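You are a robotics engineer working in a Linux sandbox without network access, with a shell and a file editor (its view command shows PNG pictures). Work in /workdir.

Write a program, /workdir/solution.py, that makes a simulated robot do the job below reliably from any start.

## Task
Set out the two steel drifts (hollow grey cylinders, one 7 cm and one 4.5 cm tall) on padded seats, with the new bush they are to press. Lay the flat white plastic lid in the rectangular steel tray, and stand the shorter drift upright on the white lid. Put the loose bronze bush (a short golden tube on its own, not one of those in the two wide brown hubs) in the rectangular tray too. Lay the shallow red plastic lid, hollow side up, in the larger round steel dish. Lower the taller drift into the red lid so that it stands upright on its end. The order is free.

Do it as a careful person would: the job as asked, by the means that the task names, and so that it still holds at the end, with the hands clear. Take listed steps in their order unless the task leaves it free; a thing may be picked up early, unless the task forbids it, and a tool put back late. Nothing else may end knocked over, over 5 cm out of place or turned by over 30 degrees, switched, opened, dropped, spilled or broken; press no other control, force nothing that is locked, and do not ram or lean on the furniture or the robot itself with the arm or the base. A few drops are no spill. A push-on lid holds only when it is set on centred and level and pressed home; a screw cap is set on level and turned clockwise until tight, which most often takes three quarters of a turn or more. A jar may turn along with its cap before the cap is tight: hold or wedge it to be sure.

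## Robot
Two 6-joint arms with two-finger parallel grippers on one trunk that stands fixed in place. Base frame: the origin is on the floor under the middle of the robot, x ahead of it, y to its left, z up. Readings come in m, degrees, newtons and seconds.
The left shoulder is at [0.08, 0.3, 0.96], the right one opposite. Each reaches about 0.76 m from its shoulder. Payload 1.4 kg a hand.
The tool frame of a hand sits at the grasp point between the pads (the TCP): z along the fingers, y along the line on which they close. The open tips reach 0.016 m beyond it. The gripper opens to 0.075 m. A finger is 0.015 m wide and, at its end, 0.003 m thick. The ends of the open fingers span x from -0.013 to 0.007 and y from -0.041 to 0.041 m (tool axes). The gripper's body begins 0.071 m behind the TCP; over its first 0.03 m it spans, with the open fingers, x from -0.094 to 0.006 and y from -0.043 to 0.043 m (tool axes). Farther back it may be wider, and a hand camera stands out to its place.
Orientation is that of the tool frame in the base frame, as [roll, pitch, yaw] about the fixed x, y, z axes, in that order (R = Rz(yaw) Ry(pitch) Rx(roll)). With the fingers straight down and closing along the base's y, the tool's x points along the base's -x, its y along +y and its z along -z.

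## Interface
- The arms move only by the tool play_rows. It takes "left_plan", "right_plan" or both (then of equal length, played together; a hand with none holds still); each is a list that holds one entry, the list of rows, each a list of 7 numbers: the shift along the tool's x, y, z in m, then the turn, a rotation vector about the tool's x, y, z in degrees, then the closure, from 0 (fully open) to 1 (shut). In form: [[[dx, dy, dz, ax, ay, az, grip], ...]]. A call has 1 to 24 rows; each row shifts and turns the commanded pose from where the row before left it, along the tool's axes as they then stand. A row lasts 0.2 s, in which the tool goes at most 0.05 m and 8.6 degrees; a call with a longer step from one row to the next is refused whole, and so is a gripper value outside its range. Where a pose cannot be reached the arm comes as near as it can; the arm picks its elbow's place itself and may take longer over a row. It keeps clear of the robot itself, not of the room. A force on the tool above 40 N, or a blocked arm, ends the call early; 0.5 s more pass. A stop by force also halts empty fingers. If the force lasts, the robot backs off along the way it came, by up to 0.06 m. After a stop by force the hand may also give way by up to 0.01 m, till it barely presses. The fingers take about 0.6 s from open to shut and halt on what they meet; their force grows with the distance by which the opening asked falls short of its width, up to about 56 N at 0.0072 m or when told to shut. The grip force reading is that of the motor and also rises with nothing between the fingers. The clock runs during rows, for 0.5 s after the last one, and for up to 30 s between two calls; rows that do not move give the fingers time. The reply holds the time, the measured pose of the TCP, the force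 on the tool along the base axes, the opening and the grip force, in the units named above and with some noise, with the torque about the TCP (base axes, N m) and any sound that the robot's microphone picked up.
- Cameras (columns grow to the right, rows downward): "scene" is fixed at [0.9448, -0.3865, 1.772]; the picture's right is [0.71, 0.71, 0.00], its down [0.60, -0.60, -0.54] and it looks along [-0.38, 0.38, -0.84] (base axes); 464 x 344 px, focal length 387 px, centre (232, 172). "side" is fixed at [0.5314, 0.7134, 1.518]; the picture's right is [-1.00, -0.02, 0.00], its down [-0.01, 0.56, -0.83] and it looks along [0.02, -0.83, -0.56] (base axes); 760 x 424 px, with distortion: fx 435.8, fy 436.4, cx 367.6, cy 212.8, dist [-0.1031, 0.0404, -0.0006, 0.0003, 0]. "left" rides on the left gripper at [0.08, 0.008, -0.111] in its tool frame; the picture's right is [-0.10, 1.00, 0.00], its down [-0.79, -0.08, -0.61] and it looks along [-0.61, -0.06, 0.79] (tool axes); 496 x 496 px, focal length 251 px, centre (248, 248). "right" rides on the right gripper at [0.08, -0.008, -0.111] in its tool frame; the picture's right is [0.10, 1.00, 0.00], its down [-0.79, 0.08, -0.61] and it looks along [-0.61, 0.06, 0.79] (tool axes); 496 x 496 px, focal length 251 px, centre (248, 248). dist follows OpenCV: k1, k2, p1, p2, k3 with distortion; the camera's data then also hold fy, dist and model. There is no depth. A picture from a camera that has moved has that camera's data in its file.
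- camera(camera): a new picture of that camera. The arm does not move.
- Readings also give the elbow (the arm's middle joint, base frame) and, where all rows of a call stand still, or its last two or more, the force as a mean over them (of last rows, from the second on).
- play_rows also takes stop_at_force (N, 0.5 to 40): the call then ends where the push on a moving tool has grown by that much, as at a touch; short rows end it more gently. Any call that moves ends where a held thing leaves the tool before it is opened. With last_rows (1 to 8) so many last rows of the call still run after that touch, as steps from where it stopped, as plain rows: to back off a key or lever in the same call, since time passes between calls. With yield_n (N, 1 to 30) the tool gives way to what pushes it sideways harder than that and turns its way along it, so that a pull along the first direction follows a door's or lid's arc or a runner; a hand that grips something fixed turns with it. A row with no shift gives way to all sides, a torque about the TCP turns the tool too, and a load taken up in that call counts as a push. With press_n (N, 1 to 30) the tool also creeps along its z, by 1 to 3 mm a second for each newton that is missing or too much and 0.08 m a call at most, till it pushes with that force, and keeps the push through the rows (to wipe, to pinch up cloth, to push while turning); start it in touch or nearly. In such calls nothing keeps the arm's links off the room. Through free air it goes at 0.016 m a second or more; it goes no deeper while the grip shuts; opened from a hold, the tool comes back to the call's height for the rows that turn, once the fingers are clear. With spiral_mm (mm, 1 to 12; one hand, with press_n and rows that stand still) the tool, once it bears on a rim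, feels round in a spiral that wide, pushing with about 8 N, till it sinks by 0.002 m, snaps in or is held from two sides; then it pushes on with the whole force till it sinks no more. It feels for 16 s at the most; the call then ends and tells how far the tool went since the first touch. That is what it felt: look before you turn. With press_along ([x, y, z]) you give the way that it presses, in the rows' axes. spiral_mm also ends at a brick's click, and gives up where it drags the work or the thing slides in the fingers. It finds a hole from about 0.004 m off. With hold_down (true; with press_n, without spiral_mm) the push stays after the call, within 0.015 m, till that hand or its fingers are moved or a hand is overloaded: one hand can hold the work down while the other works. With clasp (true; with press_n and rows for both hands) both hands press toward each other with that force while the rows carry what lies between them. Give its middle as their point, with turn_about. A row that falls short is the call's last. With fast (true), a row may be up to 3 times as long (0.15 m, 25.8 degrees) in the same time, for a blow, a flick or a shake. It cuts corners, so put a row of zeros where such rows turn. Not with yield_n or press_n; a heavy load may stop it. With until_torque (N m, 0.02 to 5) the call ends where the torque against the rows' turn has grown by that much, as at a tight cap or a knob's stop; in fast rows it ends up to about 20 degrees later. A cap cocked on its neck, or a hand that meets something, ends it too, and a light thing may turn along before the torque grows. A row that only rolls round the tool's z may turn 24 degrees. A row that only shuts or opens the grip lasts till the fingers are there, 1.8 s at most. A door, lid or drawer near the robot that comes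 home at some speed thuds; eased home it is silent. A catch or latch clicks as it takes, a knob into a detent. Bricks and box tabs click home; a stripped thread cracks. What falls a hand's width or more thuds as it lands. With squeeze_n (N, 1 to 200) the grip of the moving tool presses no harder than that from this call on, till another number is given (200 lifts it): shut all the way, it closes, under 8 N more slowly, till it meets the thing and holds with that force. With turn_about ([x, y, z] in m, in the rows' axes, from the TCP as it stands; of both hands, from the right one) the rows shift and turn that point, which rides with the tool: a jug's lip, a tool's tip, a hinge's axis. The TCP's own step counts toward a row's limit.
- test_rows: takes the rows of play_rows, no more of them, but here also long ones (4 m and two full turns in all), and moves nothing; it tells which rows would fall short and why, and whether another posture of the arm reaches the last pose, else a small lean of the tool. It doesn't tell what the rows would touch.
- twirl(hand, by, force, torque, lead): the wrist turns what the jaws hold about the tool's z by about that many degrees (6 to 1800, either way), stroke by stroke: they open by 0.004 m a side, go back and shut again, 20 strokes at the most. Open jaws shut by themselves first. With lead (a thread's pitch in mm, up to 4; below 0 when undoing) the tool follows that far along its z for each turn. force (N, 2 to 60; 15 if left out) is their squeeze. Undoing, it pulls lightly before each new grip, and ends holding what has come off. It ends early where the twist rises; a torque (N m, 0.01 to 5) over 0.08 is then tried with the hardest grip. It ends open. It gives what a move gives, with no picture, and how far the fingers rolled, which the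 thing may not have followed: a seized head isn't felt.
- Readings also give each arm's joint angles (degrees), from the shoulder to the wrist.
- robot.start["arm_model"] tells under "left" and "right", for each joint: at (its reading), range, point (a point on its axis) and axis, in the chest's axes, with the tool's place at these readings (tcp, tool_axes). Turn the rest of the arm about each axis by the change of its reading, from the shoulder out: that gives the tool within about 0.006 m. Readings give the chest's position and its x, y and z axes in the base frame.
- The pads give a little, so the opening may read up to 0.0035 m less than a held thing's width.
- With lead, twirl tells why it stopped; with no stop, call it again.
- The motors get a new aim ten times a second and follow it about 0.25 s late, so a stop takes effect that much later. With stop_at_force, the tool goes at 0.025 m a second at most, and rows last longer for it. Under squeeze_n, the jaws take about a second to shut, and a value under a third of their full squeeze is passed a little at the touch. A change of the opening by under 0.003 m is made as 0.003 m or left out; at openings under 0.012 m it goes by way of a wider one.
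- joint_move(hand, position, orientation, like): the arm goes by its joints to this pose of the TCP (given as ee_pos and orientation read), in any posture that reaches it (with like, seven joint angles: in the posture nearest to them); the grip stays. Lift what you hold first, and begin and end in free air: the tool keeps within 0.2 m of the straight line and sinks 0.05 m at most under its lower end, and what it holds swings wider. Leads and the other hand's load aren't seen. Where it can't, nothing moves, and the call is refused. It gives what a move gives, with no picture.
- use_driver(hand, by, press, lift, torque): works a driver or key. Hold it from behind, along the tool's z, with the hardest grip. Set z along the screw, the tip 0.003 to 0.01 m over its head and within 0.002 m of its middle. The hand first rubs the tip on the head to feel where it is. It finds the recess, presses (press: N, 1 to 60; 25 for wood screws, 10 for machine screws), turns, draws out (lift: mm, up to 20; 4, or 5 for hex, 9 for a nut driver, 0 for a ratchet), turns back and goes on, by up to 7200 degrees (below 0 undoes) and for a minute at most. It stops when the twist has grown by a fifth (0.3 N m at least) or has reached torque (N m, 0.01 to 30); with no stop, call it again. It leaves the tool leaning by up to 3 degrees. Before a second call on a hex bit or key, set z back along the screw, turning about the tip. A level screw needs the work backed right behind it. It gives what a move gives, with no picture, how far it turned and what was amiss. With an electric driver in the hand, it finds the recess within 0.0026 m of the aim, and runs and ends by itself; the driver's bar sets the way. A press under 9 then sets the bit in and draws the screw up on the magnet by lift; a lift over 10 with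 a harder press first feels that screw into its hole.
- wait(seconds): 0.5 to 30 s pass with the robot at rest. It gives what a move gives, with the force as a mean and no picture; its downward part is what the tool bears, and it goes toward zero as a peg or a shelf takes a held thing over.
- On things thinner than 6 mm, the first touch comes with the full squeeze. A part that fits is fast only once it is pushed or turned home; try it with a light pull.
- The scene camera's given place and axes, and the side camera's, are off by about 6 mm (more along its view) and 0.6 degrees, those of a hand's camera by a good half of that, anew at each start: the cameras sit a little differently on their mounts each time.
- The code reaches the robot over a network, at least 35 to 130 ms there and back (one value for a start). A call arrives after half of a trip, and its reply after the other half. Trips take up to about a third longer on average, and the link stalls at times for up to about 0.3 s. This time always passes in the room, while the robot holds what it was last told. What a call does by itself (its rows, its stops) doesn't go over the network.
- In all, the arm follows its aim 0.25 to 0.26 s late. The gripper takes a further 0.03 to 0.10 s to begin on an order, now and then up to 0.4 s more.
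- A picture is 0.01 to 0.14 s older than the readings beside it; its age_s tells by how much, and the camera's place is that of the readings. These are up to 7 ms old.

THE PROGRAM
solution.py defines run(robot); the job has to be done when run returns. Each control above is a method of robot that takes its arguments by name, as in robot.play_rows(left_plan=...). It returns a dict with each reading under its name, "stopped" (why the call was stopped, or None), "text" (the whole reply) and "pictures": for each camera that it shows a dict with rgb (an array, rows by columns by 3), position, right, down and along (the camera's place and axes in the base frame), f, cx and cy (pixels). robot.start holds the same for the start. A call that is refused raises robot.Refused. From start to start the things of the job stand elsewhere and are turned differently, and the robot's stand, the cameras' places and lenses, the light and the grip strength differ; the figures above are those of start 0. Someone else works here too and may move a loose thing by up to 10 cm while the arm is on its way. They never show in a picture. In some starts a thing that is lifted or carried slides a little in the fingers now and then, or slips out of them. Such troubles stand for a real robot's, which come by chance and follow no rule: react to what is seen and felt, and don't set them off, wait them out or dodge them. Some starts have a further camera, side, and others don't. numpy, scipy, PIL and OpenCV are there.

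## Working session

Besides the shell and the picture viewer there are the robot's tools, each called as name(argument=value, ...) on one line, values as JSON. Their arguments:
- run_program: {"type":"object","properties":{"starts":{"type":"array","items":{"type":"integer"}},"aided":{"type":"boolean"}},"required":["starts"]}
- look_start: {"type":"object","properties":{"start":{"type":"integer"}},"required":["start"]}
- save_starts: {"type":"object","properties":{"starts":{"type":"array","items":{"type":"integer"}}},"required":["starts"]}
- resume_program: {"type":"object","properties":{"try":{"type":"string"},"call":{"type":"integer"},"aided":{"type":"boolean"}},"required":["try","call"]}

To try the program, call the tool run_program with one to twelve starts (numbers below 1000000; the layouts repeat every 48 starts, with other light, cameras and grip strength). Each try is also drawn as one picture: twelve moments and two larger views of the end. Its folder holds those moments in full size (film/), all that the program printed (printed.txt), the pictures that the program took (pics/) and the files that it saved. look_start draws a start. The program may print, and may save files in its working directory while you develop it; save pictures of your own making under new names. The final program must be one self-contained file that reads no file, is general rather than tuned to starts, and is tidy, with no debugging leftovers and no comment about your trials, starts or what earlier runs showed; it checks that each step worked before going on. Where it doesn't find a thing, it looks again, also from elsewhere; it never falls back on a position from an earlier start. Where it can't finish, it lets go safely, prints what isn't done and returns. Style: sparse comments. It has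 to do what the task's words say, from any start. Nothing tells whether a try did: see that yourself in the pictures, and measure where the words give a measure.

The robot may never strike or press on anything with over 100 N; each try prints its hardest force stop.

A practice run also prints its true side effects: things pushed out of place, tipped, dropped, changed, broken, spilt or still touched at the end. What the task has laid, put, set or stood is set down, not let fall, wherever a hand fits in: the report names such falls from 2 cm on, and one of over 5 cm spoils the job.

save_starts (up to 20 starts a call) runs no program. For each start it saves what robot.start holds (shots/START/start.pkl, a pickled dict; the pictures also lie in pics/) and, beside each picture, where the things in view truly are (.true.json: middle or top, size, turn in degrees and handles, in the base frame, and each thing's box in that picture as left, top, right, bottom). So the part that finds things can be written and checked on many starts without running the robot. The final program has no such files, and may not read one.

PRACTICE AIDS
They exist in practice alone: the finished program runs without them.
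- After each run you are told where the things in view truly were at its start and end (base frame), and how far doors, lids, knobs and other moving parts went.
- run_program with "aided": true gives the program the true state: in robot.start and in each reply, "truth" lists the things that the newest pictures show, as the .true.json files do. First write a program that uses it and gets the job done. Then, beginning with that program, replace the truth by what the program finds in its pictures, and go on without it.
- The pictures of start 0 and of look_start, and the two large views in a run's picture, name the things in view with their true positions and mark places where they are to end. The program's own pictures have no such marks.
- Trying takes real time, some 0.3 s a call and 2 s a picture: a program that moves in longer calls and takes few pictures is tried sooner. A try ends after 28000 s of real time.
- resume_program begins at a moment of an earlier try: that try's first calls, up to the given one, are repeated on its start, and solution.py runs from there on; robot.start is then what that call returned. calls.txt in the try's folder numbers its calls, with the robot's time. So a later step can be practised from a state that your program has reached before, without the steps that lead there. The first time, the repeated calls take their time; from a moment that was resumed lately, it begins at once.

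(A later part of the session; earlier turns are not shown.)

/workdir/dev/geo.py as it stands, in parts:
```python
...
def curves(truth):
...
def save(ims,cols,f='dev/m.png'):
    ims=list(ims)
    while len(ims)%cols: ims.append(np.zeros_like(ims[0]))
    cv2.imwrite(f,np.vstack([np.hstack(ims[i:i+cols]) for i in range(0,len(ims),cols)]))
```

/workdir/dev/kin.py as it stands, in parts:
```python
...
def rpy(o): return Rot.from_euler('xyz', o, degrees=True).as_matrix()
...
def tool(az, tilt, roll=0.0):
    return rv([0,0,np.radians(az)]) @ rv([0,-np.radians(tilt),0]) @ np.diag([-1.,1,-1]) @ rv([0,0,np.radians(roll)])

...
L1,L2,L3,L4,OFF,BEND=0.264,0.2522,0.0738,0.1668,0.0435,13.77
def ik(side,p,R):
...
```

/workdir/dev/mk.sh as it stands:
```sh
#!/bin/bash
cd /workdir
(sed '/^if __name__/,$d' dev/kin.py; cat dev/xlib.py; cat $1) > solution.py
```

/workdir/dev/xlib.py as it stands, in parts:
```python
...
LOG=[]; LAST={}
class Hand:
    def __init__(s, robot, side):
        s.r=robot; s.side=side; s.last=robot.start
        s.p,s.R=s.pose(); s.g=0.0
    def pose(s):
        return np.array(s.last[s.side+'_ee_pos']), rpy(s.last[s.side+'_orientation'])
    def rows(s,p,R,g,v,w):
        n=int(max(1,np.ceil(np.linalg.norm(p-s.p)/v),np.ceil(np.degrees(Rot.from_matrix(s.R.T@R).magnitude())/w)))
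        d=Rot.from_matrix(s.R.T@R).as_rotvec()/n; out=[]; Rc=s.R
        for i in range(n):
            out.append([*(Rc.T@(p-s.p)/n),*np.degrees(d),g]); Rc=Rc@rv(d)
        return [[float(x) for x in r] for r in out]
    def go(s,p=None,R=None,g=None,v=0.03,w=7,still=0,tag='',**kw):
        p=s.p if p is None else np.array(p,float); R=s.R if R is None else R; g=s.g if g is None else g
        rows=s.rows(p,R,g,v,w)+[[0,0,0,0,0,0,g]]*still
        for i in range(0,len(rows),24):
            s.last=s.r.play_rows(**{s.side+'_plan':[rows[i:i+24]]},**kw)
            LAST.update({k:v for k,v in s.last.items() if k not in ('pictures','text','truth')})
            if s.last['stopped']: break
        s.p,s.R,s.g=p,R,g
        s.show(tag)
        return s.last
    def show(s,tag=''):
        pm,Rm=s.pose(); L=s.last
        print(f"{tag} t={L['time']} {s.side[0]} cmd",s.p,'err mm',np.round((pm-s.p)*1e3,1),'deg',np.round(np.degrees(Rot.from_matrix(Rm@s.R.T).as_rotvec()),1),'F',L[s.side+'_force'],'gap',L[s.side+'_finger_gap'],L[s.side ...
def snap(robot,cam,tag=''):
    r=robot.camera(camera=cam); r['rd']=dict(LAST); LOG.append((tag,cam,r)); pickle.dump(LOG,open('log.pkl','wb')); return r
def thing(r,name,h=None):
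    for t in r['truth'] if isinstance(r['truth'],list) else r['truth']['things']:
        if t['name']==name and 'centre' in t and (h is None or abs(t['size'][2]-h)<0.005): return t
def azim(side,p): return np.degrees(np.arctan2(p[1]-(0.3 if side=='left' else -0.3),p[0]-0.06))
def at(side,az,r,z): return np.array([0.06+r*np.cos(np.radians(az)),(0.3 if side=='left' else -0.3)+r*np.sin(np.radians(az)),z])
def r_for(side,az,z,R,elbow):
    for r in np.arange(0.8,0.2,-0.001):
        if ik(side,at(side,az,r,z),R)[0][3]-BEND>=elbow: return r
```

View /workdir/dev/m.png

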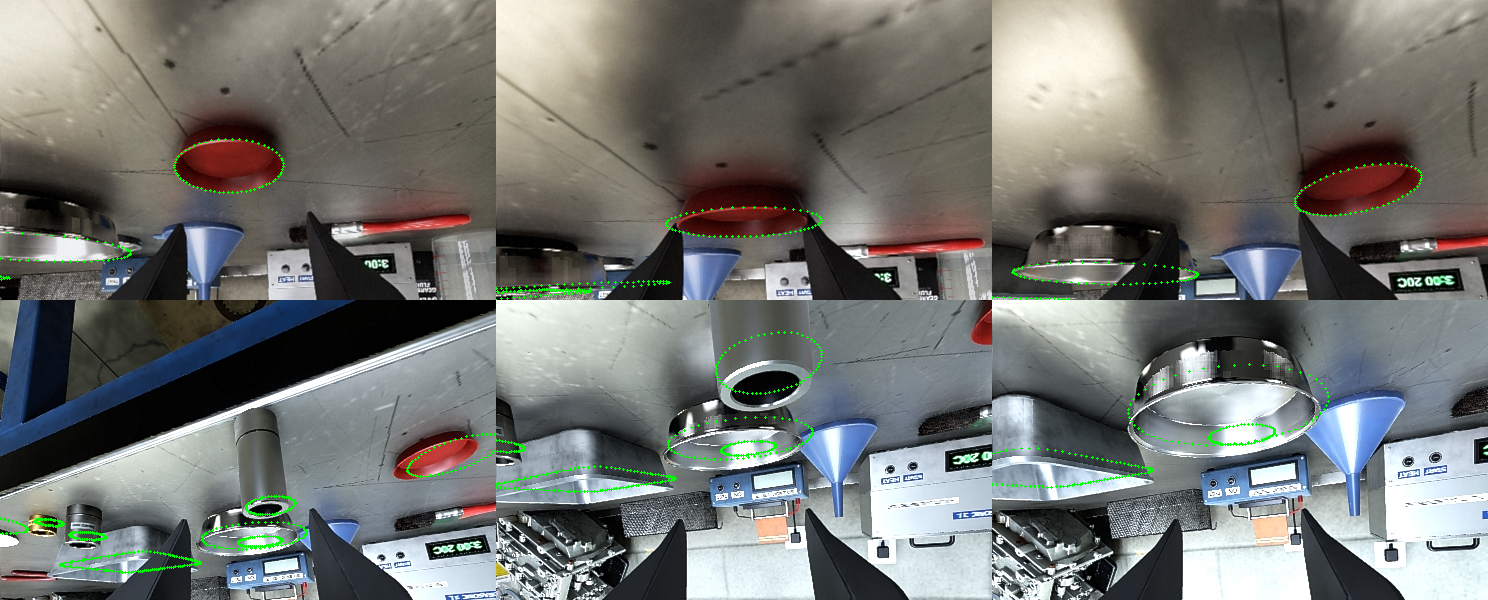

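```bash
cd /workdir; python3 - <<'E'
import re
s=open('dev/xlib.py').read()
s=s.replace("        print(f\"{tag} t=","        say(f\"{tag} t=").replace("class Hand:","def say(*a): print(*a,file=open('out.txt','a'))\nclass Hand:")
s=s.replace("L['stopped'] or '', list(L.get('pictures',{})) or '')","'e%.0f'%(L[s.side+'_joint angles'][3]-BEND),(L['stopped'] or '')[:110], [x for x in L['text'].split('\\n')[18:] if 'chest' not in x and 'joints allow' not in x and not x.startswith(('left_','right_','stopped'))] or '')")
open('dev/xlib.py','w').write(s)
E
cat > dev/e3.py <<'E'
def run(robot):
    for side,name in(('left','steel parts dish'),('right','steel parts tray')):
        h=Hand(robot,side); p0,R0=h.p.copy(),h.R.copy()
        t=thing(robot.start,name); az=azim(side,t['centre'])
        h.go(h.p+[-0.03,0,0.09],tool(0,10),tag='up')
        h.go(h.p+[0,0,0.09],tool(0,40),tag='up')
        z=1.045; R=tool(az,60)
        for e in (80,50,35,28,22,16,10,3):
            h.go(at(side,az,r_for(side,az,z,R,e),z),R,tag=f'e{e}',still=3); snap(robot,side)
        h.go(at(side,az,r_for(side,az,z,R,3)+0.006,z),R,tag='beyond',still=3); snap(robot,side)
        h.go(at(side,az,r_for(side,az,z,R,20),z),R,tag='back',still=3); snap(robot,side)
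        h.go(at(side,az-3,r_for(side,az,z,R,20),z),tool(az-3,60),tag='side',still=3); snap(robot,side)
        h.go(at(side,az,r_for(side,az,z,R,80),z),R,tag='back'); snap(robot,side)
        h.go(p0+[-0.03,0,0.18],tool(0,40))
E
dev/mk.sh dev/e3.py
```

```text
(no output)
```

run_program(starts=[0], aided=true)

```text
start 0: the program ran to its end; ended at 52 s after 54 calls; force stops 2, the hardest at 40 N; side effects: none; picture: runs/006_start0/film.png
truly, at the start (base frame, m): tub lid middle [0.582, -0.313, 0.902], turned -95.0 degrees; steel parts tray top [0.73, -0.18, 0.902], turned -90.0 degrees; bush drift middle [0.591, -0.034, 0.922], turned 74.0 degrees; spare bronze bush middle [0.59, -0.18, 0.91], turned -90.0 degrees; red lid middle [0.687, 0.234, 0.906], turned 77.0 degrees; dish top [0.73, 0.04, 0.914], turned -90.0 degrees; bush drift middle [0.558, 0.115, 0.935], turned 132.0 degrees; red lid top [0.687, 0.234, 0.904], turned 77.0 degrees; steel parts tray middle [0.73, -0.18, 0.928], turned -90.0 degrees; hex key middle [0.704, -0.534, 0.902], turned -175.0 degrees; steel parts dish middle [0.73, 0.04, 0.921], turned -90.0 degrees
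truly, at the end (base frame, m): tub lid middle [0.582, -0.313, 0.902], turned -95.0 degrees; steel parts tray top [0.73, -0.18, 0.902], turned -90.0 degrees; bush drift middle [0.591, -0.034, 0.922], turned 74.0 degrees; spare bronze bush middle [0.59, -0.18, 0.91], turned -90.0 degrees; red lid middle [0.687, 0.234, 0.906], turned 77.0 degrees; dish top [0.73, 0.04, 0.914], turned -90.0 degrees; bush drift middle [0.558, 0.115, 0.935], turned 132.0 degrees; red lid top [0.687, 0.234, 0.904], turned 77.0 degrees; steel parts tray middle [0.73, -0.18, 0.928], turned -90.0 degrees; hex key middle [0.704, -0.534, 0.902], turned -175.0 degrees
truly, parts that move: tester on key slides from 0 (shut) to 2 (open) mm: -0 at the start, -0 to -0 on the way, -0 at the end; test key slides from 0 (shut) to 2 (open) mm: -0 at the start, -0 to -0 on the way, -0 at the end
```

```bash
cd /workdir; cut -c1-230 runs/006_start0/out.txt; python3 dev/posefit.py 006_start0
```

```text
up t=1.4 l cmd [0.3677 0.2982 0.9754] err mm [ 3.1  0.5 -1.5] deg [-0.1  0.4 -0.2] F [4.3, -0.7, -0.4] gap 0.0751 0.0 e81  
up t=3.2 l cmd [0.3677 0.2982 1.0654] err mm [-0.1  1.2 -0.7] deg [-0.1  0.5  0. ] F [5.6, -1.2, 5.3] gap 0.0751 0.1 e92  
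e80 t=6.3 l cmd [0.5429 0.1126 1.045 ] err mm [-0.   2.2  1.7] deg [0.1 0.3 0.5] F [-4.6, 1.9, -0.6] gap 0.0751 0.1 e79  
e50 t=8.2 l cmd [0.625  0.0808 1.045 ] err mm [-0.1  1.5  5.8] deg [-0.3 -0.7  0.3] F [-6.2, 2.7, -1.9] gap 0.0751 0.1 e50  
e35 t=9.8 l cmd [0.6511 0.0706 1.045 ] err mm [0.3 2.3 2.4] deg [-0.2 -0.3  0.3] F [-9.6, 4.2, -5.4] gap 0.0751 0.0 e35  
e28 t=11.3 l cmd [0.6604 0.067  1.045 ] err mm [0.8 2.1 4.3] deg [-0.2 -0.4  0.3] F [-11.4, 4.5, -4.6] gap 0.0751 0.0 e28  
e22 t=12.9 l cmd [0.6669 0.0645 1.045 ] err mm [0.9 2.2 3.4] deg [-0.2 -0.4  0.3] F [-9.9, 3.5, -3.8] gap 0.0751 0.1 e22  
e16 t=14.4 l cmd [0.6716 0.0627 1.045 ] err mm [-1.1  3.2 -0.4] deg [0.1 0.3 0.3] F [-10.8, 4.1, -5.1] gap 0.0751 0.0 e17  
e10 t=16.0 l cmd [0.6744 0.0616 1.045 ] err mm [ -5.6   5.2 -41.3] deg [2.  5.2 0.4] F [4.8, -3.2, -0.9] gap 0.0751 0.0 e16 stopped in row 4 (left hand): the force on the tool passed its limit at 40 N (the readings are from after 
e3 t=17.6 l cmd [0.6762 0.0609 1.045 ] err mm [ -8.7   6.7 -31.1] deg [1.6 4.4 0.4] F [-29.6, 12.1, -12.6] gap 0.0751 0.0 e16  ['stops so far: 1, the hardest at 40 N']
beyond t=18.6 l cmd [0.6818 0.0587 1.045 ] err mm [-15.4  10.5 -52.4] deg [2.5 6.9 0.4] F [11.7, -5.3, 1.9] gap 0.0751 0.1 e17 stopped in row 1 (left hand): the force on the tool passed its limit at 40 N (the readings are from aft
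back t=20.1 l cmd [0.6688 0.0638 1.045 ] err mm [-13.1   8.8 -47.7] deg [2.3 6.2 0.4] F [15.0, -5.9, 3.6] gap 0.0751 0.0 e29  ['stops so far: 2, the hardest at 40 N']
side t=21.9 l cmd [0.6556 0.0322 1.045 ] err mm [-12.9  10.8 -39.5] deg [2.2 5.2 0.7] F [9.1, -3.8, 3.0] gap 0.0751 0.1 e30  ['stops so far: 2, the hardest at 40 N']
back t=23.6 l cmd [0.5429 0.1126 1.045 ] err mm [-13.    5.3 -23.2] deg [1.9 5.2 0.3] F [7.8, -3.3, 1.8] gap 0.0751 0.0 e81  ['stops so far: 2, the hardest at 40 N']
 t=26.2 l cmd [0.3677 0.2982 1.0654] err mm [-9.9  1.9 -1.1] deg [1.8 4.5 0.2] F [-0.1, -0.8, 0.2] gap 0.0751 0.0 e89  ['stops so far: 2, the hardest at 40 N']
up t=27.6 r cmd [ 0.3667 -0.3008  0.9745] err mm [ 0.4 -1.  -2.2] deg [ 0.2  0.1 -0.2] F [-0.6, 0.0, -1.3] gap 0.0751 0.2 e83  ['stops so far: 2, the hardest at 40 N']
up t=29.2 r cmd [ 0.3667 -0.3008  1.0645] err mm [-0.1 -1.2  0.9] deg [-0.1  0.4 -0.1] F [3.8, 1.2, 4.0] gap 0.0751 0.1 e92  ['stops so far: 2, the hardest at 40 N']
e80 t=32.1 r cmd [ 0.5699 -0.2087  1.045 ] err mm [-3.2 -4.4  0.2] deg [ 0.1  0.4 -0.6] F [-3.7, -0.8, -1.2] gap 0.0751 0.1 e80  ['stops so far: 2, the hardest at 40 N']
e50 t=34.0 r cmd [ 0.6565 -0.1932  1.045 ] err mm [-1.7 -4.   3.8] deg [ 0.3 -0.6 -0.5] F [-7.6, -2.0, -2.9] gap 0.0751 0.2 e51  ['stops so far: 2, the hardest at 40 N']
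e35 t=35.6 r cmd [ 0.6841 -0.1882  1.045 ] err mm [-1.5 -4.6  4.1] deg [ 0.3 -0.6 -0.5] F [-8.0, -1.2, -3.5] gap 0.0751 0.1 e37  ['stops so far: 2, the hardest at 40 N']
e28 t=37.1 r cmd [ 0.6939 -0.1865  1.045 ] err mm [-0.3 -3.9  4.2] deg [ 0.3 -0.6 -0.5] F [-7.3, -1.2, -3.0] gap 0.0751 0.0 e29  ['stops so far: 2, the hardest at 40 N']
e22 t=38.7 r cmd [ 0.7008 -0.1852  1.045 ] err mm [ 0.6 -3.6  7.4] deg [ 0.3 -0.8 -0.5] F [-3.7, -2.1, -1.0] gap 0.0751 0.2 e21  ['stops so far: 2, the hardest at 40 N']
e16 t=40.2 r cmd [ 0.7057 -0.1843  1.045 ] err mm [-0.  -3.3  7.2] deg [ 0.3 -0.8 -0.4] F [-2.6, -0.6, 0.0] gap 0.0751 0.1 e16  ['stops so far: 2, the hardest at 40 N']
e10 t=41.8 r cmd [ 0.7087 -0.1838  1.045 ] err mm [ 0.1 -3.1  7.7] deg [ 0.3 -0.9 -0.4] F [3.7, 0.6, 2.7] gap 0.0751 0.1 e11  ['stops so far: 2, the hardest at 40 N']
e3 t=43.4 r cmd [ 0.7106 -0.1835  1.045 ] err mm [-0.3 -3.2  5. ] deg [ 0.3 -0.5 -0.4] F [2.5, 0.6, 1.4] gap 0.0751 0.1 e6  ['stops so far: 2, the hardest at 40 N']
beyond t=44.3 r cmd [ 0.7166 -0.1824  1.045 ] err mm [-6.3 -4.3  4.8] deg [ 0.3 -0.5 -0.4] F [2.3, -0.2, 2.2] gap 0.0751 0.2 e6  ['stops so far: 2, the hardest at 40 N']
back t=45.9 r cmd [ 0.7028 -0.1849  1.045 ] err mm [-6.6 -4.1  5.9] deg [ 0.3 -0.9 -0.4] F [-16.0, -2.9, -6.0] gap 0.0751 0.1 e27  ['stops so far: 2, the hardest at 40 N']
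side t=47.6 r cmd [ 0.7079 -0.2187  1.045 ] err mm [-6.5 -1.8  1. ] deg [ 0.1 -0.2 -0.1] F [-5.4, -1.0, -1.8] gap 0.0751 0.0 e27  ['stops so far: 2, the hardest at 40 N']
back t=49.4 r cmd [ 0.5699 -0.2087  1.045 ] err mm [-3.6 -2.  -4.8] deg [-0.1  0.5 -0.2] F [6.7, 0.9, 2.2] gap 0.0751 0.0 e81  ['stops so far: 2, the hardest at 40 N']
 t=51.8 r cmd [ 0.3667 -0.3008  1.0645] err mm [-3.1 -0.3  1. ] deg [-0.2 -0.7 -0.2] F [3.0, 1.9, 3.2] gap 0.0751 0.0 e93  ['stops so far: 2, the hardest at 40 N']
start0 l e79 dp [ -2.6   4.4 -21.9] dr [-0.6  6.8  2.1] 123
start0 l e50 dp [ -5.6   6.2 -22.6] dr [-0.2  7.   1.2] 99
start0 l e35 dp [ -3.3  14.4 -27.6] dr [-1.   6.9 -0.2] 111
start0 l e28 dp [ -2.2  14.1 -28.1] dr [-1.4  7.6  0.4] 84
start0 l e22 dp [ -7.7  15.4 -28. ] dr [-1.5  8.   0.8] 84
start0 l e17 dp [-11.8  14.2 -32.9] dr [-1.4  8.1  0.8] 89
start0 l e16 dp [-12.7  14.5 -23.6] dr [-1.3  6.1  0.9] 75
start0 l e16 dp [-15.5  13.7 -30.2] dr [-1.3  7.4  0.2] 97
start0 l e17 dp [-17.6  12.5 -25.5] dr [-1.   6.1 -0.2] 106
start0 l e29 dp [-26.5   1.  -33.7] dr [-0.7  1.9  2. ] 14
start0 l e30 dp [-26.8   2.8 -50.9] dr [-0.6 -1.3  2.6] 39
start0 l e81 dp [-64.1 -32.1 -71.5] dr [ 2.5 -5.3  9.6] 82
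start0 r e80 dp [-0.1 -1.1  9.5] dr [ 2.6 -1.1 -3.2] 110
start0 r e51 dp [-6.  -2.1  8.5] dr [ 2.5 -1.5 -2.2] 76
start0 r e37 dp [-7.2 -1.4  8.6] dr [ 2.6 -1.4 -2.2] 68
start0 r e29 dp [-9.9  0.5 11.2] dr [ 2.7 -0.8 -2.7] 63
start0 r e21 dp [-9.6 -0.1 10.8] dr [ 2.8 -0.7 -2.6] 59
start0 r e16 dp [-11.3   0.7  10.2] dr [ 2.7 -0.9 -2.9] 56
start0 r e11 dp [-11.9   1.   10.2] dr [ 2.6 -1.  -2.9] 58
start0 r e6 dp [-11.    0.7   9.9] dr [ 2.6 -0.8 -2.9] 58
start0 r e6 dp [-11.2   0.6   9.9] dr [ 2.6 -0.8 -2.8] 60
start0 r e27 dp [ -9.6   0.  -10. ] dr [ 2.6  2.7 -2.7] 77
start0 r e27 dp [-6.6  1.1  7.7] dr [ 2.4 -1.5 -2.4] 50
start0 r e81 dp [-6.6  0.4 11.9] dr [ 2.5 -0.9 -2.8] 144
```

```bash
cd /workdir
cat > dev/t.py <<'E'
from geo import *
def get(run,i,box,H=430):
    t,c,r=pickle.load(open(f'runs/{run}/log.pkl','rb'))[i]; im=r['pictures'][c]['rgb'][box[1]:box[3],box[0]:box[2],::-1][::-1,::-1]
    return cv2.resize(im,(int(im.shape[1]*H/im.shape[0]),H),interpolation=cv2.INTER_CUBIC)
a=[get('005_start6',7,(120,20,350,170)),get('005_start0',2,(70,100,330,270)),get('004_start0',8,(160,110,300,210))]
b=[get('005_start0',16,(50,0,470,170)),get('004_start0',2,(150,120,340,230))]
a=np.hstack(a);b=np.hstack(b);w=max(a.shape[1],b.shape[1])
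cv2.imwrite('dev/m.png',np.vstack([cv2.copyMakeBorder(x,0,0,0,w-x.shape[1],0) for x in(a,b)]))
E
rm -f dev/m.png; python3 dev/t.py
```

```text
(no output)
```

View /workdir/dev/m.png

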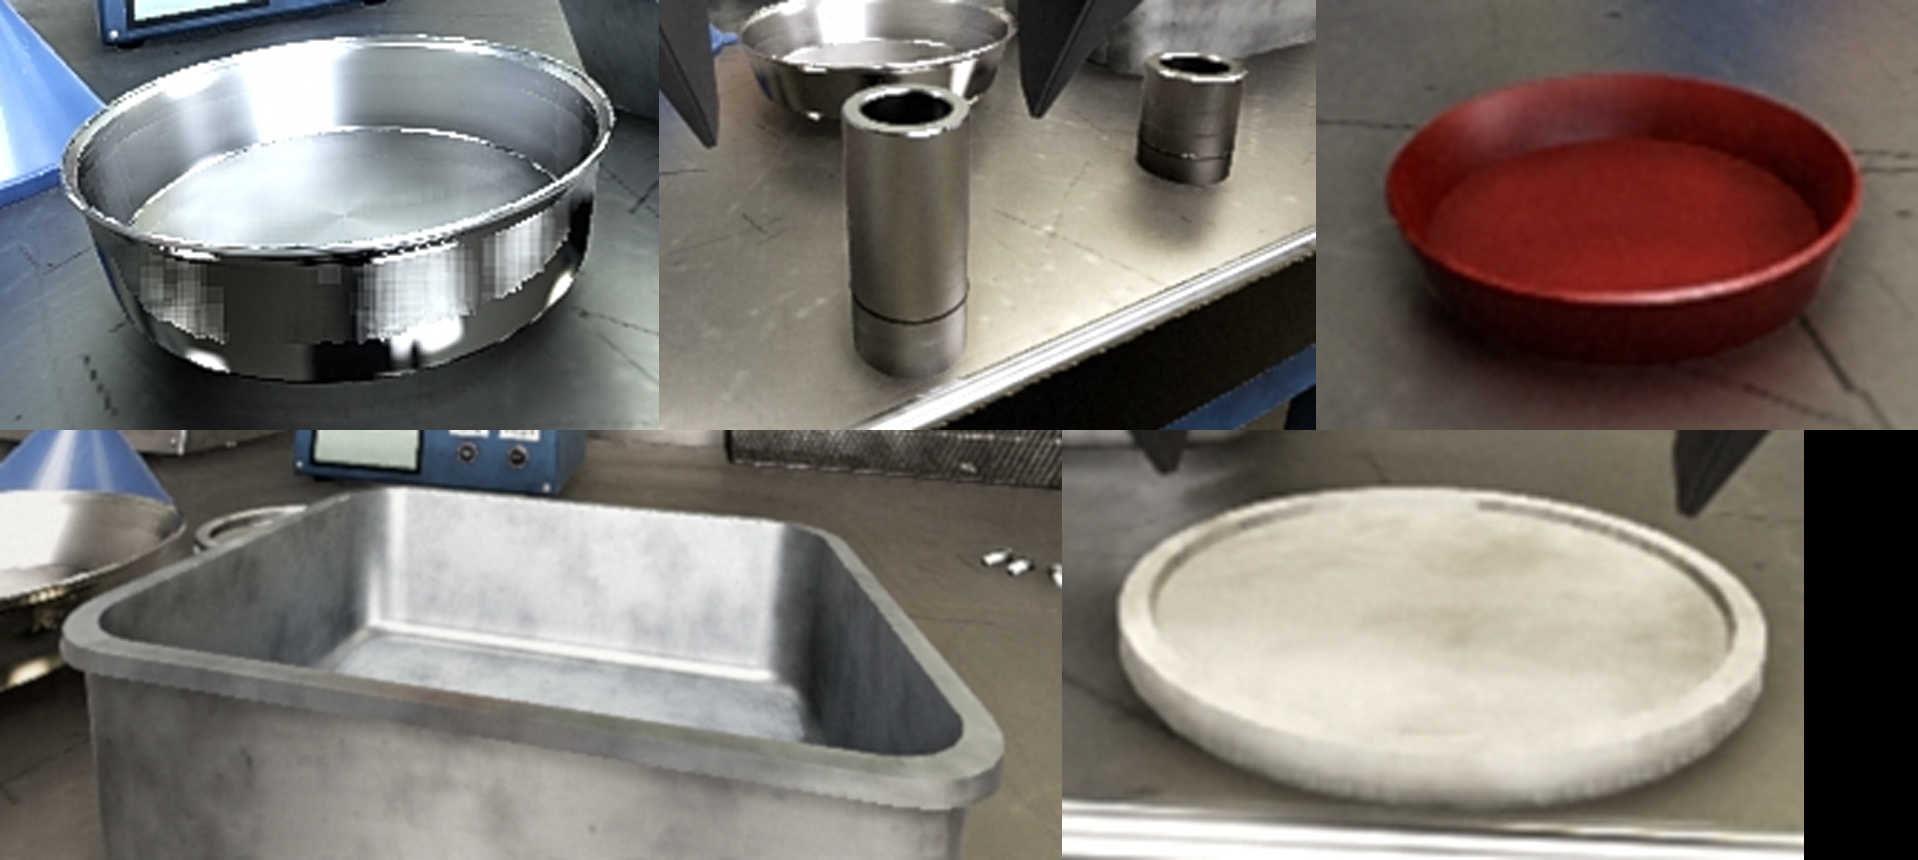

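```bash
cd /workdir; cat > dev/t.py <<'E'
from geo import *
np.set_printoptions(precision=4,suppress=True,linewidth=200)
A={'left':[],'right':[]};I={'left':[],'right':[]};P0=set()
for s in range(60):
    S=pickle.load(open(f'shots/{s}/start.pkl','rb')); P0.add(tuple(np.round(S['left_ee_pos'],2)))
    for c in A:
        p=S['pictures'][c]; R=rpy(S[c+'_orientation']); C=R.T@np.c_[p['right'],p['down'],p['along']]
        A[c].append(np.r_[R.T@(p['position']-S[c+'_ee_pos']),C[:,0],C[:,2],p['f'],p['cx'],p['cy'],'dist' in p,p['rgb'].shape[0]]); I[c].append(p['rgb'][:,:,::-1])
print(P0)
for c in A: print(np.mean(A[c],0),'\n',np.std(A[c],0))
ims=[np.mean(I['right'],0).astype(np.uint8)]+[I['right'][i] for i in (1,2,7,8,9)]
ims=[cv2.resize(np.uint8(255*(i[180:440,20:470]/255.)**0.6),None,fx=1.35,fy=1.35) for i in ims]
save(ims,3)
E
rm -f dev/m.png; python3 dev/t.py
```

```text
{(np.float64(0.31), np.float64(0.3), np.float64(0.88)), (np.float64(0.4), np.float64(0.3), np.float64(0.88)), (np.float64(0.31), np.float64(0.3), np.float64(0.89)), (np.float64(0.4), np.float64(0.3), np.float64(0.89)), (np.float64(0.39), np.float64(0.3), np.float64(0.89))}
[  0.0804   0.0078  -0.1111  -0.0974   0.9952   0.0001  -0.6092  -0.0597   0.7907 251.2    248.     248.       0.     496.    ] 
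 [0.001  0.0009 0.0003 0.0011 0.0001 0.0011 0.0007 0.0011 0.0006 0.     0.     0.     0.     0.    ]
[  0.0805  -0.0079  -0.1101   0.0974   0.9952   0.      -0.6093   0.0596   0.7907 251.2    248.     248.       0.     496.    ] 
 [0.0007 0.0007 0.0004 0.0011 0.0001 0.0011 0.0008 0.0011 0.0006 0.     0.     0.     0.     0.    ]
```

View /workdir/dev/m.png

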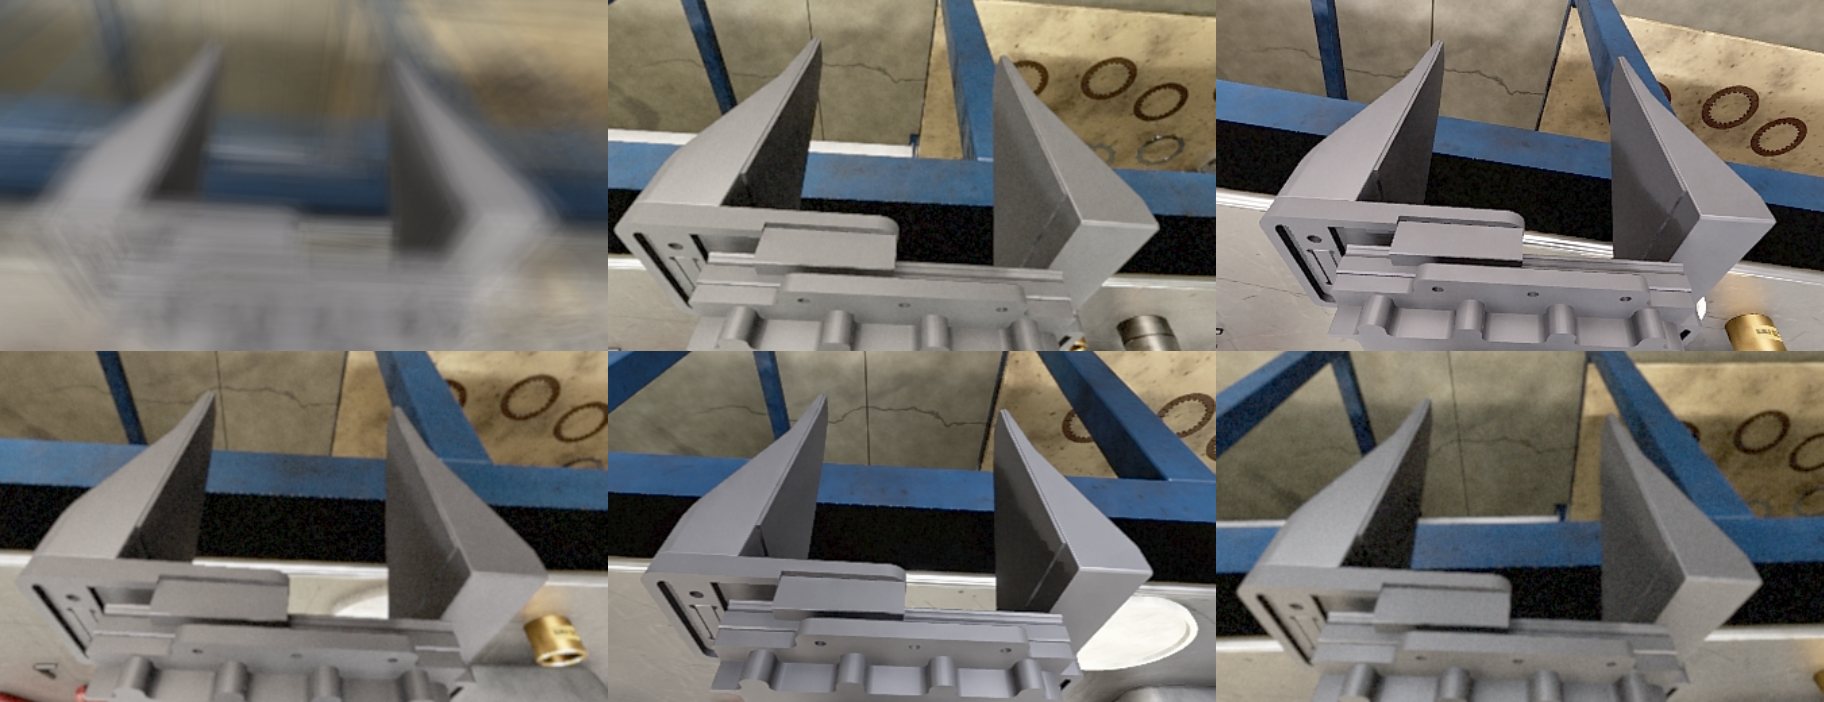

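```bash
cd /workdir; cat > dev/t.py <<'E'
from geo import *
S=pickle.load(open('shots/2/start.pkl','rb')); im=S['pictures']['right']['rgb'][:,:,::-1]
x0,y0,k=50,200,4
im=cv2.resize(np.uint8(255*(im[y0:390,x0:450]/255.)**0.6),None,fx=k,fy=k,interpolation=cv2.INTER_CUBIC)
cv2.imwrite('dev/m.png',im)
E
rm -f dev/m.png; python3 dev/t.py
```

```text
(no output)
```

View /workdir/dev/m.png

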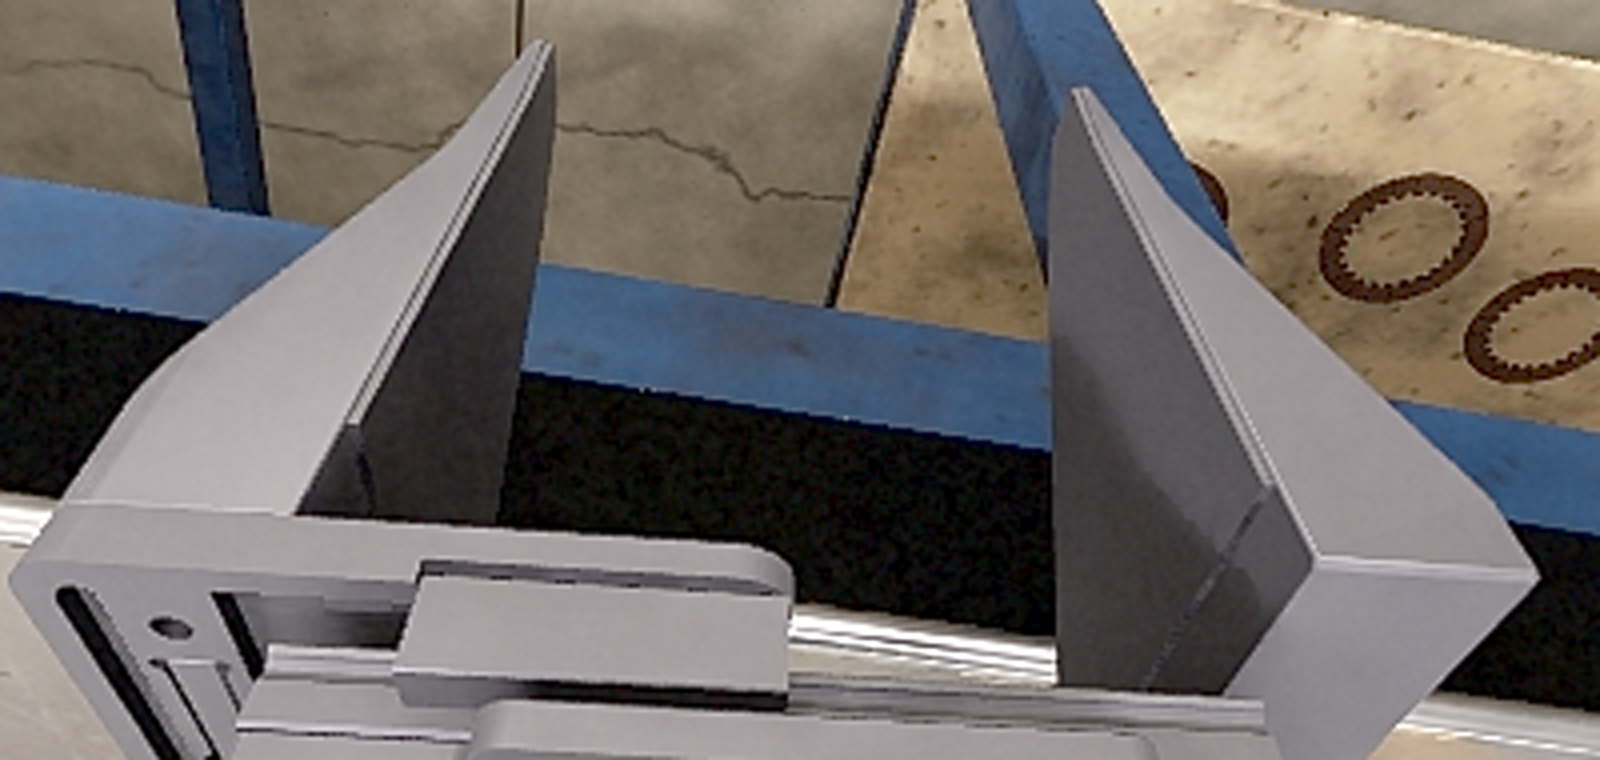

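```bash
cd /workdir; mkdir -p src; cat > src/a_base.py <<'E'
import cv2
import numpy as np
from scipy.spatial.transform import Rotation

BENCH = 0.9
UP = np.array([0.0, 0.0, 1.0])
SIGN = {"left": 1, "right": -1}

# Arm: upper arm, forearm, wrist link, hand length, TCP offset from the roll axis.
L1, L2, L3, L4, OFFSET = 0.264, 0.2522, 0.0738, 0.1668, 0.0435
ELBOW_ZERO = 13.7
MAX_GAP = 0.075


def rot(vector):
    return Rotation.from_rotvec(vector).as_matrix()


def rotvec(matrix):
    return Rotation.from_matrix(matrix).as_rotvec()


def unit(v):
    return v / (np.linalg.norm(v, axis=-1, keepdims=True) + 1e-12)


def heading(azimuth):
    return np.array([np.cos(np.radians(azimuth)), np.sin(np.radians(azimuth)), 0.0])


def attitude(azimuth, tilt, roll=0.0):
    """Tool axes for fingers that lean `tilt` degrees from straight down toward `azimuth`."""
    return (rot(UP * np.radians(azimuth)) @ rot([0, -np.radians(tilt), 0])
            @ np.diag([-1.0, 1.0, -1.0]) @ rot(UP * np.radians(roll)))


def arm_base(side):
    return np.array([0.06, 0.3 * SIGN[side], 0.96])


def bearing(side, point):
    x, y = np.asarray(point[:2]) - arm_base(side)[:2]
    return np.degrees(np.arctan2(y, x))


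def posture(side, p, R):
    """Joint angles (degrees), stretch left in the arm (m), and the joints' points and axes."""
    wrist = p - L4 * R[:, 2] - OFFSET * R[:, 0]
    yaw = bearing(side, wrist)
    out, across = heading(yaw), heading(yaw + 90)
    pitch = np.arctan2(R[:, 2] @ out, -R[2, 2])
    swing = np.arcsin(np.clip(R[:, 2] @ across, -1, 1))
    link = np.sin(pitch) * out - np.cos(pitch) * UP
    shoulder, hinge = arm_base(side) + 0.02 * out, wrist - L3 * link
    r, h = (hinge - shoulder) @ out, (hinge - shoulder)[2]
    bend = np.arccos(np.clip((r * r + h * h - L1 * L1 - L2 * L2) / (2 * L1 * L2), -1, 1))
    lean = np.arctan2(r, h) - np.arctan2(L2 * np.sin(bend), L1 + L2 * np.cos(bend))
    elbow = shoulder + L1 * (np.sin(lean) * out + np.cos(lean) * UP)
    normal = np.cross(link, across)
    roll = np.arctan2(R[:, 1] @ normal, -R[:, 0] @ normal)
    angles = np.degrees([np.radians(yaw), lean, bend, np.pi - pitch - lean - bend, swing, roll])
    angles[2:4] += [ELBOW_ZERO, -ELBOW_ZERO]
    points = np.array([arm_base(side), shoulder, elbow, hinge, wrist, wrist])
    axes = np.array([UP, across, across, across, normal, R[:, 2]])
    return angles, L1 + L2 - np.hypot(r, h), points, axes


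E
cat > src/b_view.py <<'E'
class View:
    """One picture, with its camera model and edge maps."""

    def __init__(self, name, picture):
        self.name, self.rgb = name, picture["rgb"]
        self.size = np.array(self.rgb.shape[1::-1])
        self.focal = np.array([picture["f"], picture.get("fy", picture["f"])])
        self.centre = np.array([picture["cx"], picture["cy"]]) - 0.5
        self.dist = picture.get("dist")
        axes = np.column_stack([picture["right"], picture["down"], picture["along"]])
        self.told = np.array(picture["position"], float), rot(rotvec(axes))
        self.pose = self.told
        self.hidden = np.zeros(self.rgb.shape[:2], np.uint8)
        self.log = np.log(self.rgb.astype(np.float32) + 25)
        self.tensors = {}

    def project(self, points):
        local = (points - self.pose[0]) @ self.pose[1]
        xy = local[..., :2] / np.maximum(local[..., 2:], 1e-3)
        if self.dist is not None:
            r2 = np.minimum((xy ** 2).sum(-1, keepdims=True), 2.0)
            xy = xy * (1 + r2 * (self.dist[0] + r2 * (self.dist[1] + r2 * self.dist[4])))
        return xy * self.focal + self.centre

    def outline(self, points, tangents):
        """Pixels and image normals of points on space curves."""
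        pixels = self.project(points)
        along = unit(self.project(points + 1e-4 * tangents) - pixels)
        return pixels, np.stack([along[..., 1], -along[..., 0]], -1)

    def motion(self, points):
        """Pixel shift per metre that each point moves (n x 2 x 3)."""
        pixels = self.project(points)
        return np.stack([self.project(points + 1e-4 * e) - pixels for e in np.eye(3)], -1) * 1e4

    def read(self, image, pixels):
        flat = np.clip(pixels, -9, 9999).astype(np.float32).reshape(-1, 2)
        grid = np.pad(flat, ((0, -len(flat) % 512 + 512), (0, 0))).reshape(-1, 512, 2)
        values = cv2.remap(image, grid, None, cv2.INTER_LINEAR).reshape(-1, *image.shape[2:])
        return values[:len(flat)].reshape(pixels.shape[:-1] + image.shape[2:])

    def shows(self, pixels):
        inside = ((pixels > 2) & (pixels < self.size - 3)).all(-1)
        return inside & (self.read(self.hidden, pixels) == 0)

    def tensor(self, blur):
        """Colour gradient as (strength squared, and its cos and sin parts at twice its angle)."""
        if blur not in self.tensors:
            smooth = cv2.GaussianBlur(self.log, (0, 0), blur)
            gx, gy = (cv2.Scharr(smooth, -1, *d) * (blur / 32) for d in ((1, 0), (0, 1)))
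            xx, yy, xy = (gx * gx).mean(2), (gy * gy).mean(2), (gx * gy).mean(2)
            self.tensors[blur] = np.dstack([xx + yy, xx - yy, 2 * xy])
        return self.tensors[blur]

    def gradient(self, pixels, normals, blur):
        """Squared gradient in all, and its surplus along the normals over that across them."""
        t = self.read(self.tensor(blur), pixels)
        nx, ny = normals[..., 0], normals[..., 1]
        return t[..., 0], t[..., 1] * (nx * nx - ny * ny) + t[..., 2] * 2 * nx * ny

    def agreement(self, pixels, normals, blur):
        """Near 1 where an edge runs as foreseen, 0 on average elsewhere."""
        total, aligned = self.gradient(pixels, normals, blur)
        cosine = aligned / (total + 1e-9)
        return total / (total + 0.02 ** 2) * (np.exp(3 * (cosine - 1)) - 0.243) / 0.757

    def snap(self, pixels, normals, blur, span):
        """Distance along each normal to the likeliest edge, and that edge's weight."""
        steps = np.linspace(-span, span, 21)
        line = pixels[:, None] + steps[:, None] * normals[:, None]
        total, aligned = self.gradient(line, normals[:, None], blur)
        strength = np.sqrt(np.maximum(aligned, 0)) * np.maximum(aligned, 0) / (total + 1e-9)
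        mid = strength[:, 1:-1]
        peaks = (mid >= strength[:, :-2]) & (mid > strength[:, 2:])
        merit = peaks * np.sqrt(mid) * np.exp(-(steps[1:-1] / span) ** 2)
        rows, best = np.arange(len(pixels)), merit.argmax(1) + 1
        a, b, c = (strength[rows, best + k] for k in (-1, 0, 1))
        fine = np.clip(0.5 * (a - c) / np.minimum(a - 2 * b + c, -1e-9), -0.5, 0.5)
        return steps[best] + fine * span / 10, (merit.max(1) > 0) * b * b / (b * b + 0.02 ** 2)


E
cat > dev/fing.py <<'E'
import sys,pickle
exec(open('src/a_base.py').read()+open('src/b_view.py').read())
np.set_printoptions(precision=4,suppress=True,linewidth=200)
def nominal(side):
    k=SIGN[side]; z=unit(np.array([-0.6092,-0.0597*k,0.7907])); x=unit(np.array([-0.0974*k,0.9952,0])); 
    return np.array([0.0805,0.0079*k,-0.1106]),rot(rotvec(np.c_[x,np.cross(z,x),z]))
def back(u,ax,val):
    p,R=nominal('right'); d=R@np.r_[(np.array(u)/4+[50,200]-248)/251.2,1]; return p+d*(val-p[ax])/d[ax]
if __name__=='__main__':
  for u,v in [((553,43),(1072,90)),((357,424),(1268,487)),((553,130),(1050,180)),((498,520),(1057,685))]: print('pad',back(u,1,-.0375),back(v,1,.0375))
  for u,v in [((531,42),(1090,90)),((440,148),(1170,198)),((205,327),(1492,495)),((62,503),(1538,575))]: print('out',back(u,0,.006),back(v,0,.006))
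E
python3 dev/fing.py; python3 - <<'E'
import sys; sys.path.insert(0,'/workdir/dev')
import os; os.chdir('/workdir')
exec(open('src/a_base.py').read())
import kin
for side in SIGN:
    p=np.array([.55,.1*SIGN[side],.95]); R=attitude(10,40,30)
    print(np.round(posture(side,p,R)[0],1),np.round(kin.ik(side,p,R)[0],1))
E
```

```text
pad [-0.0005 -0.0375  0.0278] [0.0112 0.0375 0.007 ]
pad [ 0.0107 -0.0375 -0.0562] [ 0.0154  0.0375 -0.0605]
pad [-0.0146 -0.0375  0.0243] [-0.0025  0.0375  0.0047]
pad [-0.0478 -0.0375 -0.0259] [-0.0418  0.0375 -0.0487]
out [ 0.006  -0.0382  0.0165] [0.006  0.0438 0.0164]
out [ 0.006  -0.0437 -0.0106] [ 0.006   0.0482 -0.009 ]
out [ 0.006  -0.0573 -0.0422] [ 0.006   0.0664 -0.0526]
out [ 0.006  -0.0595 -0.0621] [ 0.006   0.0658 -0.061 ]
[-29.4  39.   65.   43.   24.1  -2.2] [ 29.4  39.    0.   65.1  43.  114.1   2.2]
[21.6 29.7 80.9 30.  -7.4 38.9] [21.6 29.7  0.  81.  29.9 97.4 38.9]
```

```bash
cd /workdir; cat > dev/fing2.py <<'E'
from fing import *
F=np.array([[[.006,0,.012],[.007,0,-.045]],[[-.0125,0,.006],[-.039,0,-.028]],[[.006,.004,.013],[.006,.008,-.007]],[[.006,.0095,-.012],[.006,.0215,-.04]]])
FREE=[(0,0,0),(0,1,0),(1,0,0),(1,1,0),(2,0,1),(2,1,1),(3,0,1),(3,1,1)]
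def pts(F,gap=.075):
    t=np.linspace(0,1,14)[:,None,None]; P=(F[:,0]*(1-t)+F[:,1]*t).reshape(-1,3)+[0,gap/2,0]; T=np.tile(unit(F[:,1]-F[:,0]),(14,1))
    return np.vstack([P,P*[1,-1,1]]),np.vstack([T,T*[1,-1,1]])
def calib(v,side,F):
    P,T=pts(F); p0,R0=nominal(side); v.pose=(p0,R0)
    u,n=v.outline(P,T); A=v.motion(P)
    g=np.arange(-.008,.0081,.001); G=np.stack(np.meshgrid(g,g,g),-1).reshape(-1,3)
    sc=v.agreement(u-np.einsum('nij,kj->kni',A,G),n,1.5).sum(1)-(G**2).sum(1)/2/.003**2
    x=np.r_[G[sc.argmax()],0,0,0]; prior=np.diag(1/np.r_[[.003]*3,[.005]*3]**2)
    for blur,span in((1.5,4),(1,3),(1,2),(.8,1.5)):
        v.pose=(p0+x[:3],rot(x[3:])@R0); u,n=v.outline(P,T); g=np.einsum('ni,nij->nj',n,v.motion(P))
        d,w=v.snap(u,n,blur,span); J=-np.c_[g,np.cross(P-v.pose[0],g)]; dx=np.zeros(6)
        for _ in range(4):
            W=w/(1+((d-J@dx)/(span/3))**2)/0.7**2
            dx=np.linalg.solve(J.T@(J*W[:,None])+prior,J.T@(W*d)-prior@x)
        x=x+dx
    v.pose=(p0+x[:3],rot(x[3:])@R0); u,n=v.outline(P,T)
    return x,v.agreement(u,n,1).mean(),d-J@dx,W,g
V=[]
for s in range(60):
    S=pickle.load(open(f'shots/{s}/start.pkl','rb'))
    for c in SIGN: V.append((c,View(c,S['pictures'][c])))
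for it in range(4):
    res=[calib(v,c,F) for c,v in V]; X=np.array([r[0] for r in res]); sc=np.array([r[1] for r in res])
    H=np.zeros((8,8));b=np.zeros(8); P0=pts(F)[0]; D=[]
    for f in FREE:
        F2=F.copy(); F2[f]+=1; D.append(pts(F2)[0]-P0)
    for x,s,d,W,g in res:
        J=np.array([(g*k).sum(1) for k in D]).T; H+=J.T@(J*W[:,None]); b+=J.T@(W*d)
    for f,k in zip(FREE,np.linalg.solve(H,b)): F[f]+=k
    m=X[:,:3].mean(0)*[1,0,1]; F-=m
    print(it,'mean',X[::2].mean(0),X[1::2].mean(0),'std',X.std(0),np.sort(sc)[[0,1,2,10,60]],np.sqrt(np.mean([np.average(r[2]**2,weights=r[3]) for r in res])))
print(F.reshape(4,6))
ims=[]
for i in np.argsort(sc)[:4]:
    v=V[i][1]; im=cv2.resize(np.uint8(255*(v.rgb[:,:,::-1]/255.)**.6),None,fx=1.5,fy=1.5)
    for u in v.project(pts(F)[0]): cv2.circle(im,tuple(np.int32((u+.5)*1.5)),1,(0,255,0),-1)
    ims.append(im[280:540,110:630])
cv2.imwrite('dev/m.png',np.vstack([np.hstack(ims[:2]),np.hstack(ims[2:])]))
E
rm -f dev/m.png; time python3 dev/fing2.py
```

```text
0 mean [ 0.0006  0.0003  0.0019  0.0025 -0.0022 -0.0007] [ 0.0006 -0.0002  0.0028 -0.0019 -0.0033  0.0003] std [0.0028 0.0021 0.0032 0.0035 0.0025 0.0019] [0.5234 0.5738 0.5765 0.6218 0.716 ] 0.3214985563717123
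1 mean [-0.0001  0.0003 -0.0003  0.0028 -0.0014 -0.0006] [-0.0002 -0.0002  0.0005 -0.0021 -0.0021 -0.    ] std [0.0028 0.0021 0.0032 0.0037 0.0024 0.0018] [0.5394 0.5809 0.5869 0.6305 0.7324] 0.30188090031007275
2 mean [-0.0001  0.0003 -0.0003  0.0029 -0.0006 -0.0004] [-0.0001 -0.0002  0.0005 -0.002  -0.0013 -0.0002] std [0.0028 0.0021 0.0032 0.0037 0.0024 0.0018] [0.561  0.5864 0.5959 0.6424 0.7438] 0.29793065902361526
3 mean [-0.0001  0.0004 -0.0003  0.0031  0.0001 -0.0002] [-0.0001 -0.0002  0.0005 -0.0021 -0.0005 -0.0005] std [0.0028 0.0021 0.0032 0.0039 0.0023 0.002 ] [0.5735 0.5945 0.6161 0.6627 0.7628] 0.3003033079319947
[[ 0.0059  0.      0.0093  0.0087  0.     -0.0477]
 [-0.0153  0.      0.0033 -0.0382  0.     -0.0307]
 [ 0.0058  0.0042  0.0103  0.0058  0.0078 -0.0097]
 [ 0.0058  0.0096 -0.0147  0.0058  0.0213 -0.0427]]
real	0m23.632s
user	0m16.749s
sys	0m4.929s
```

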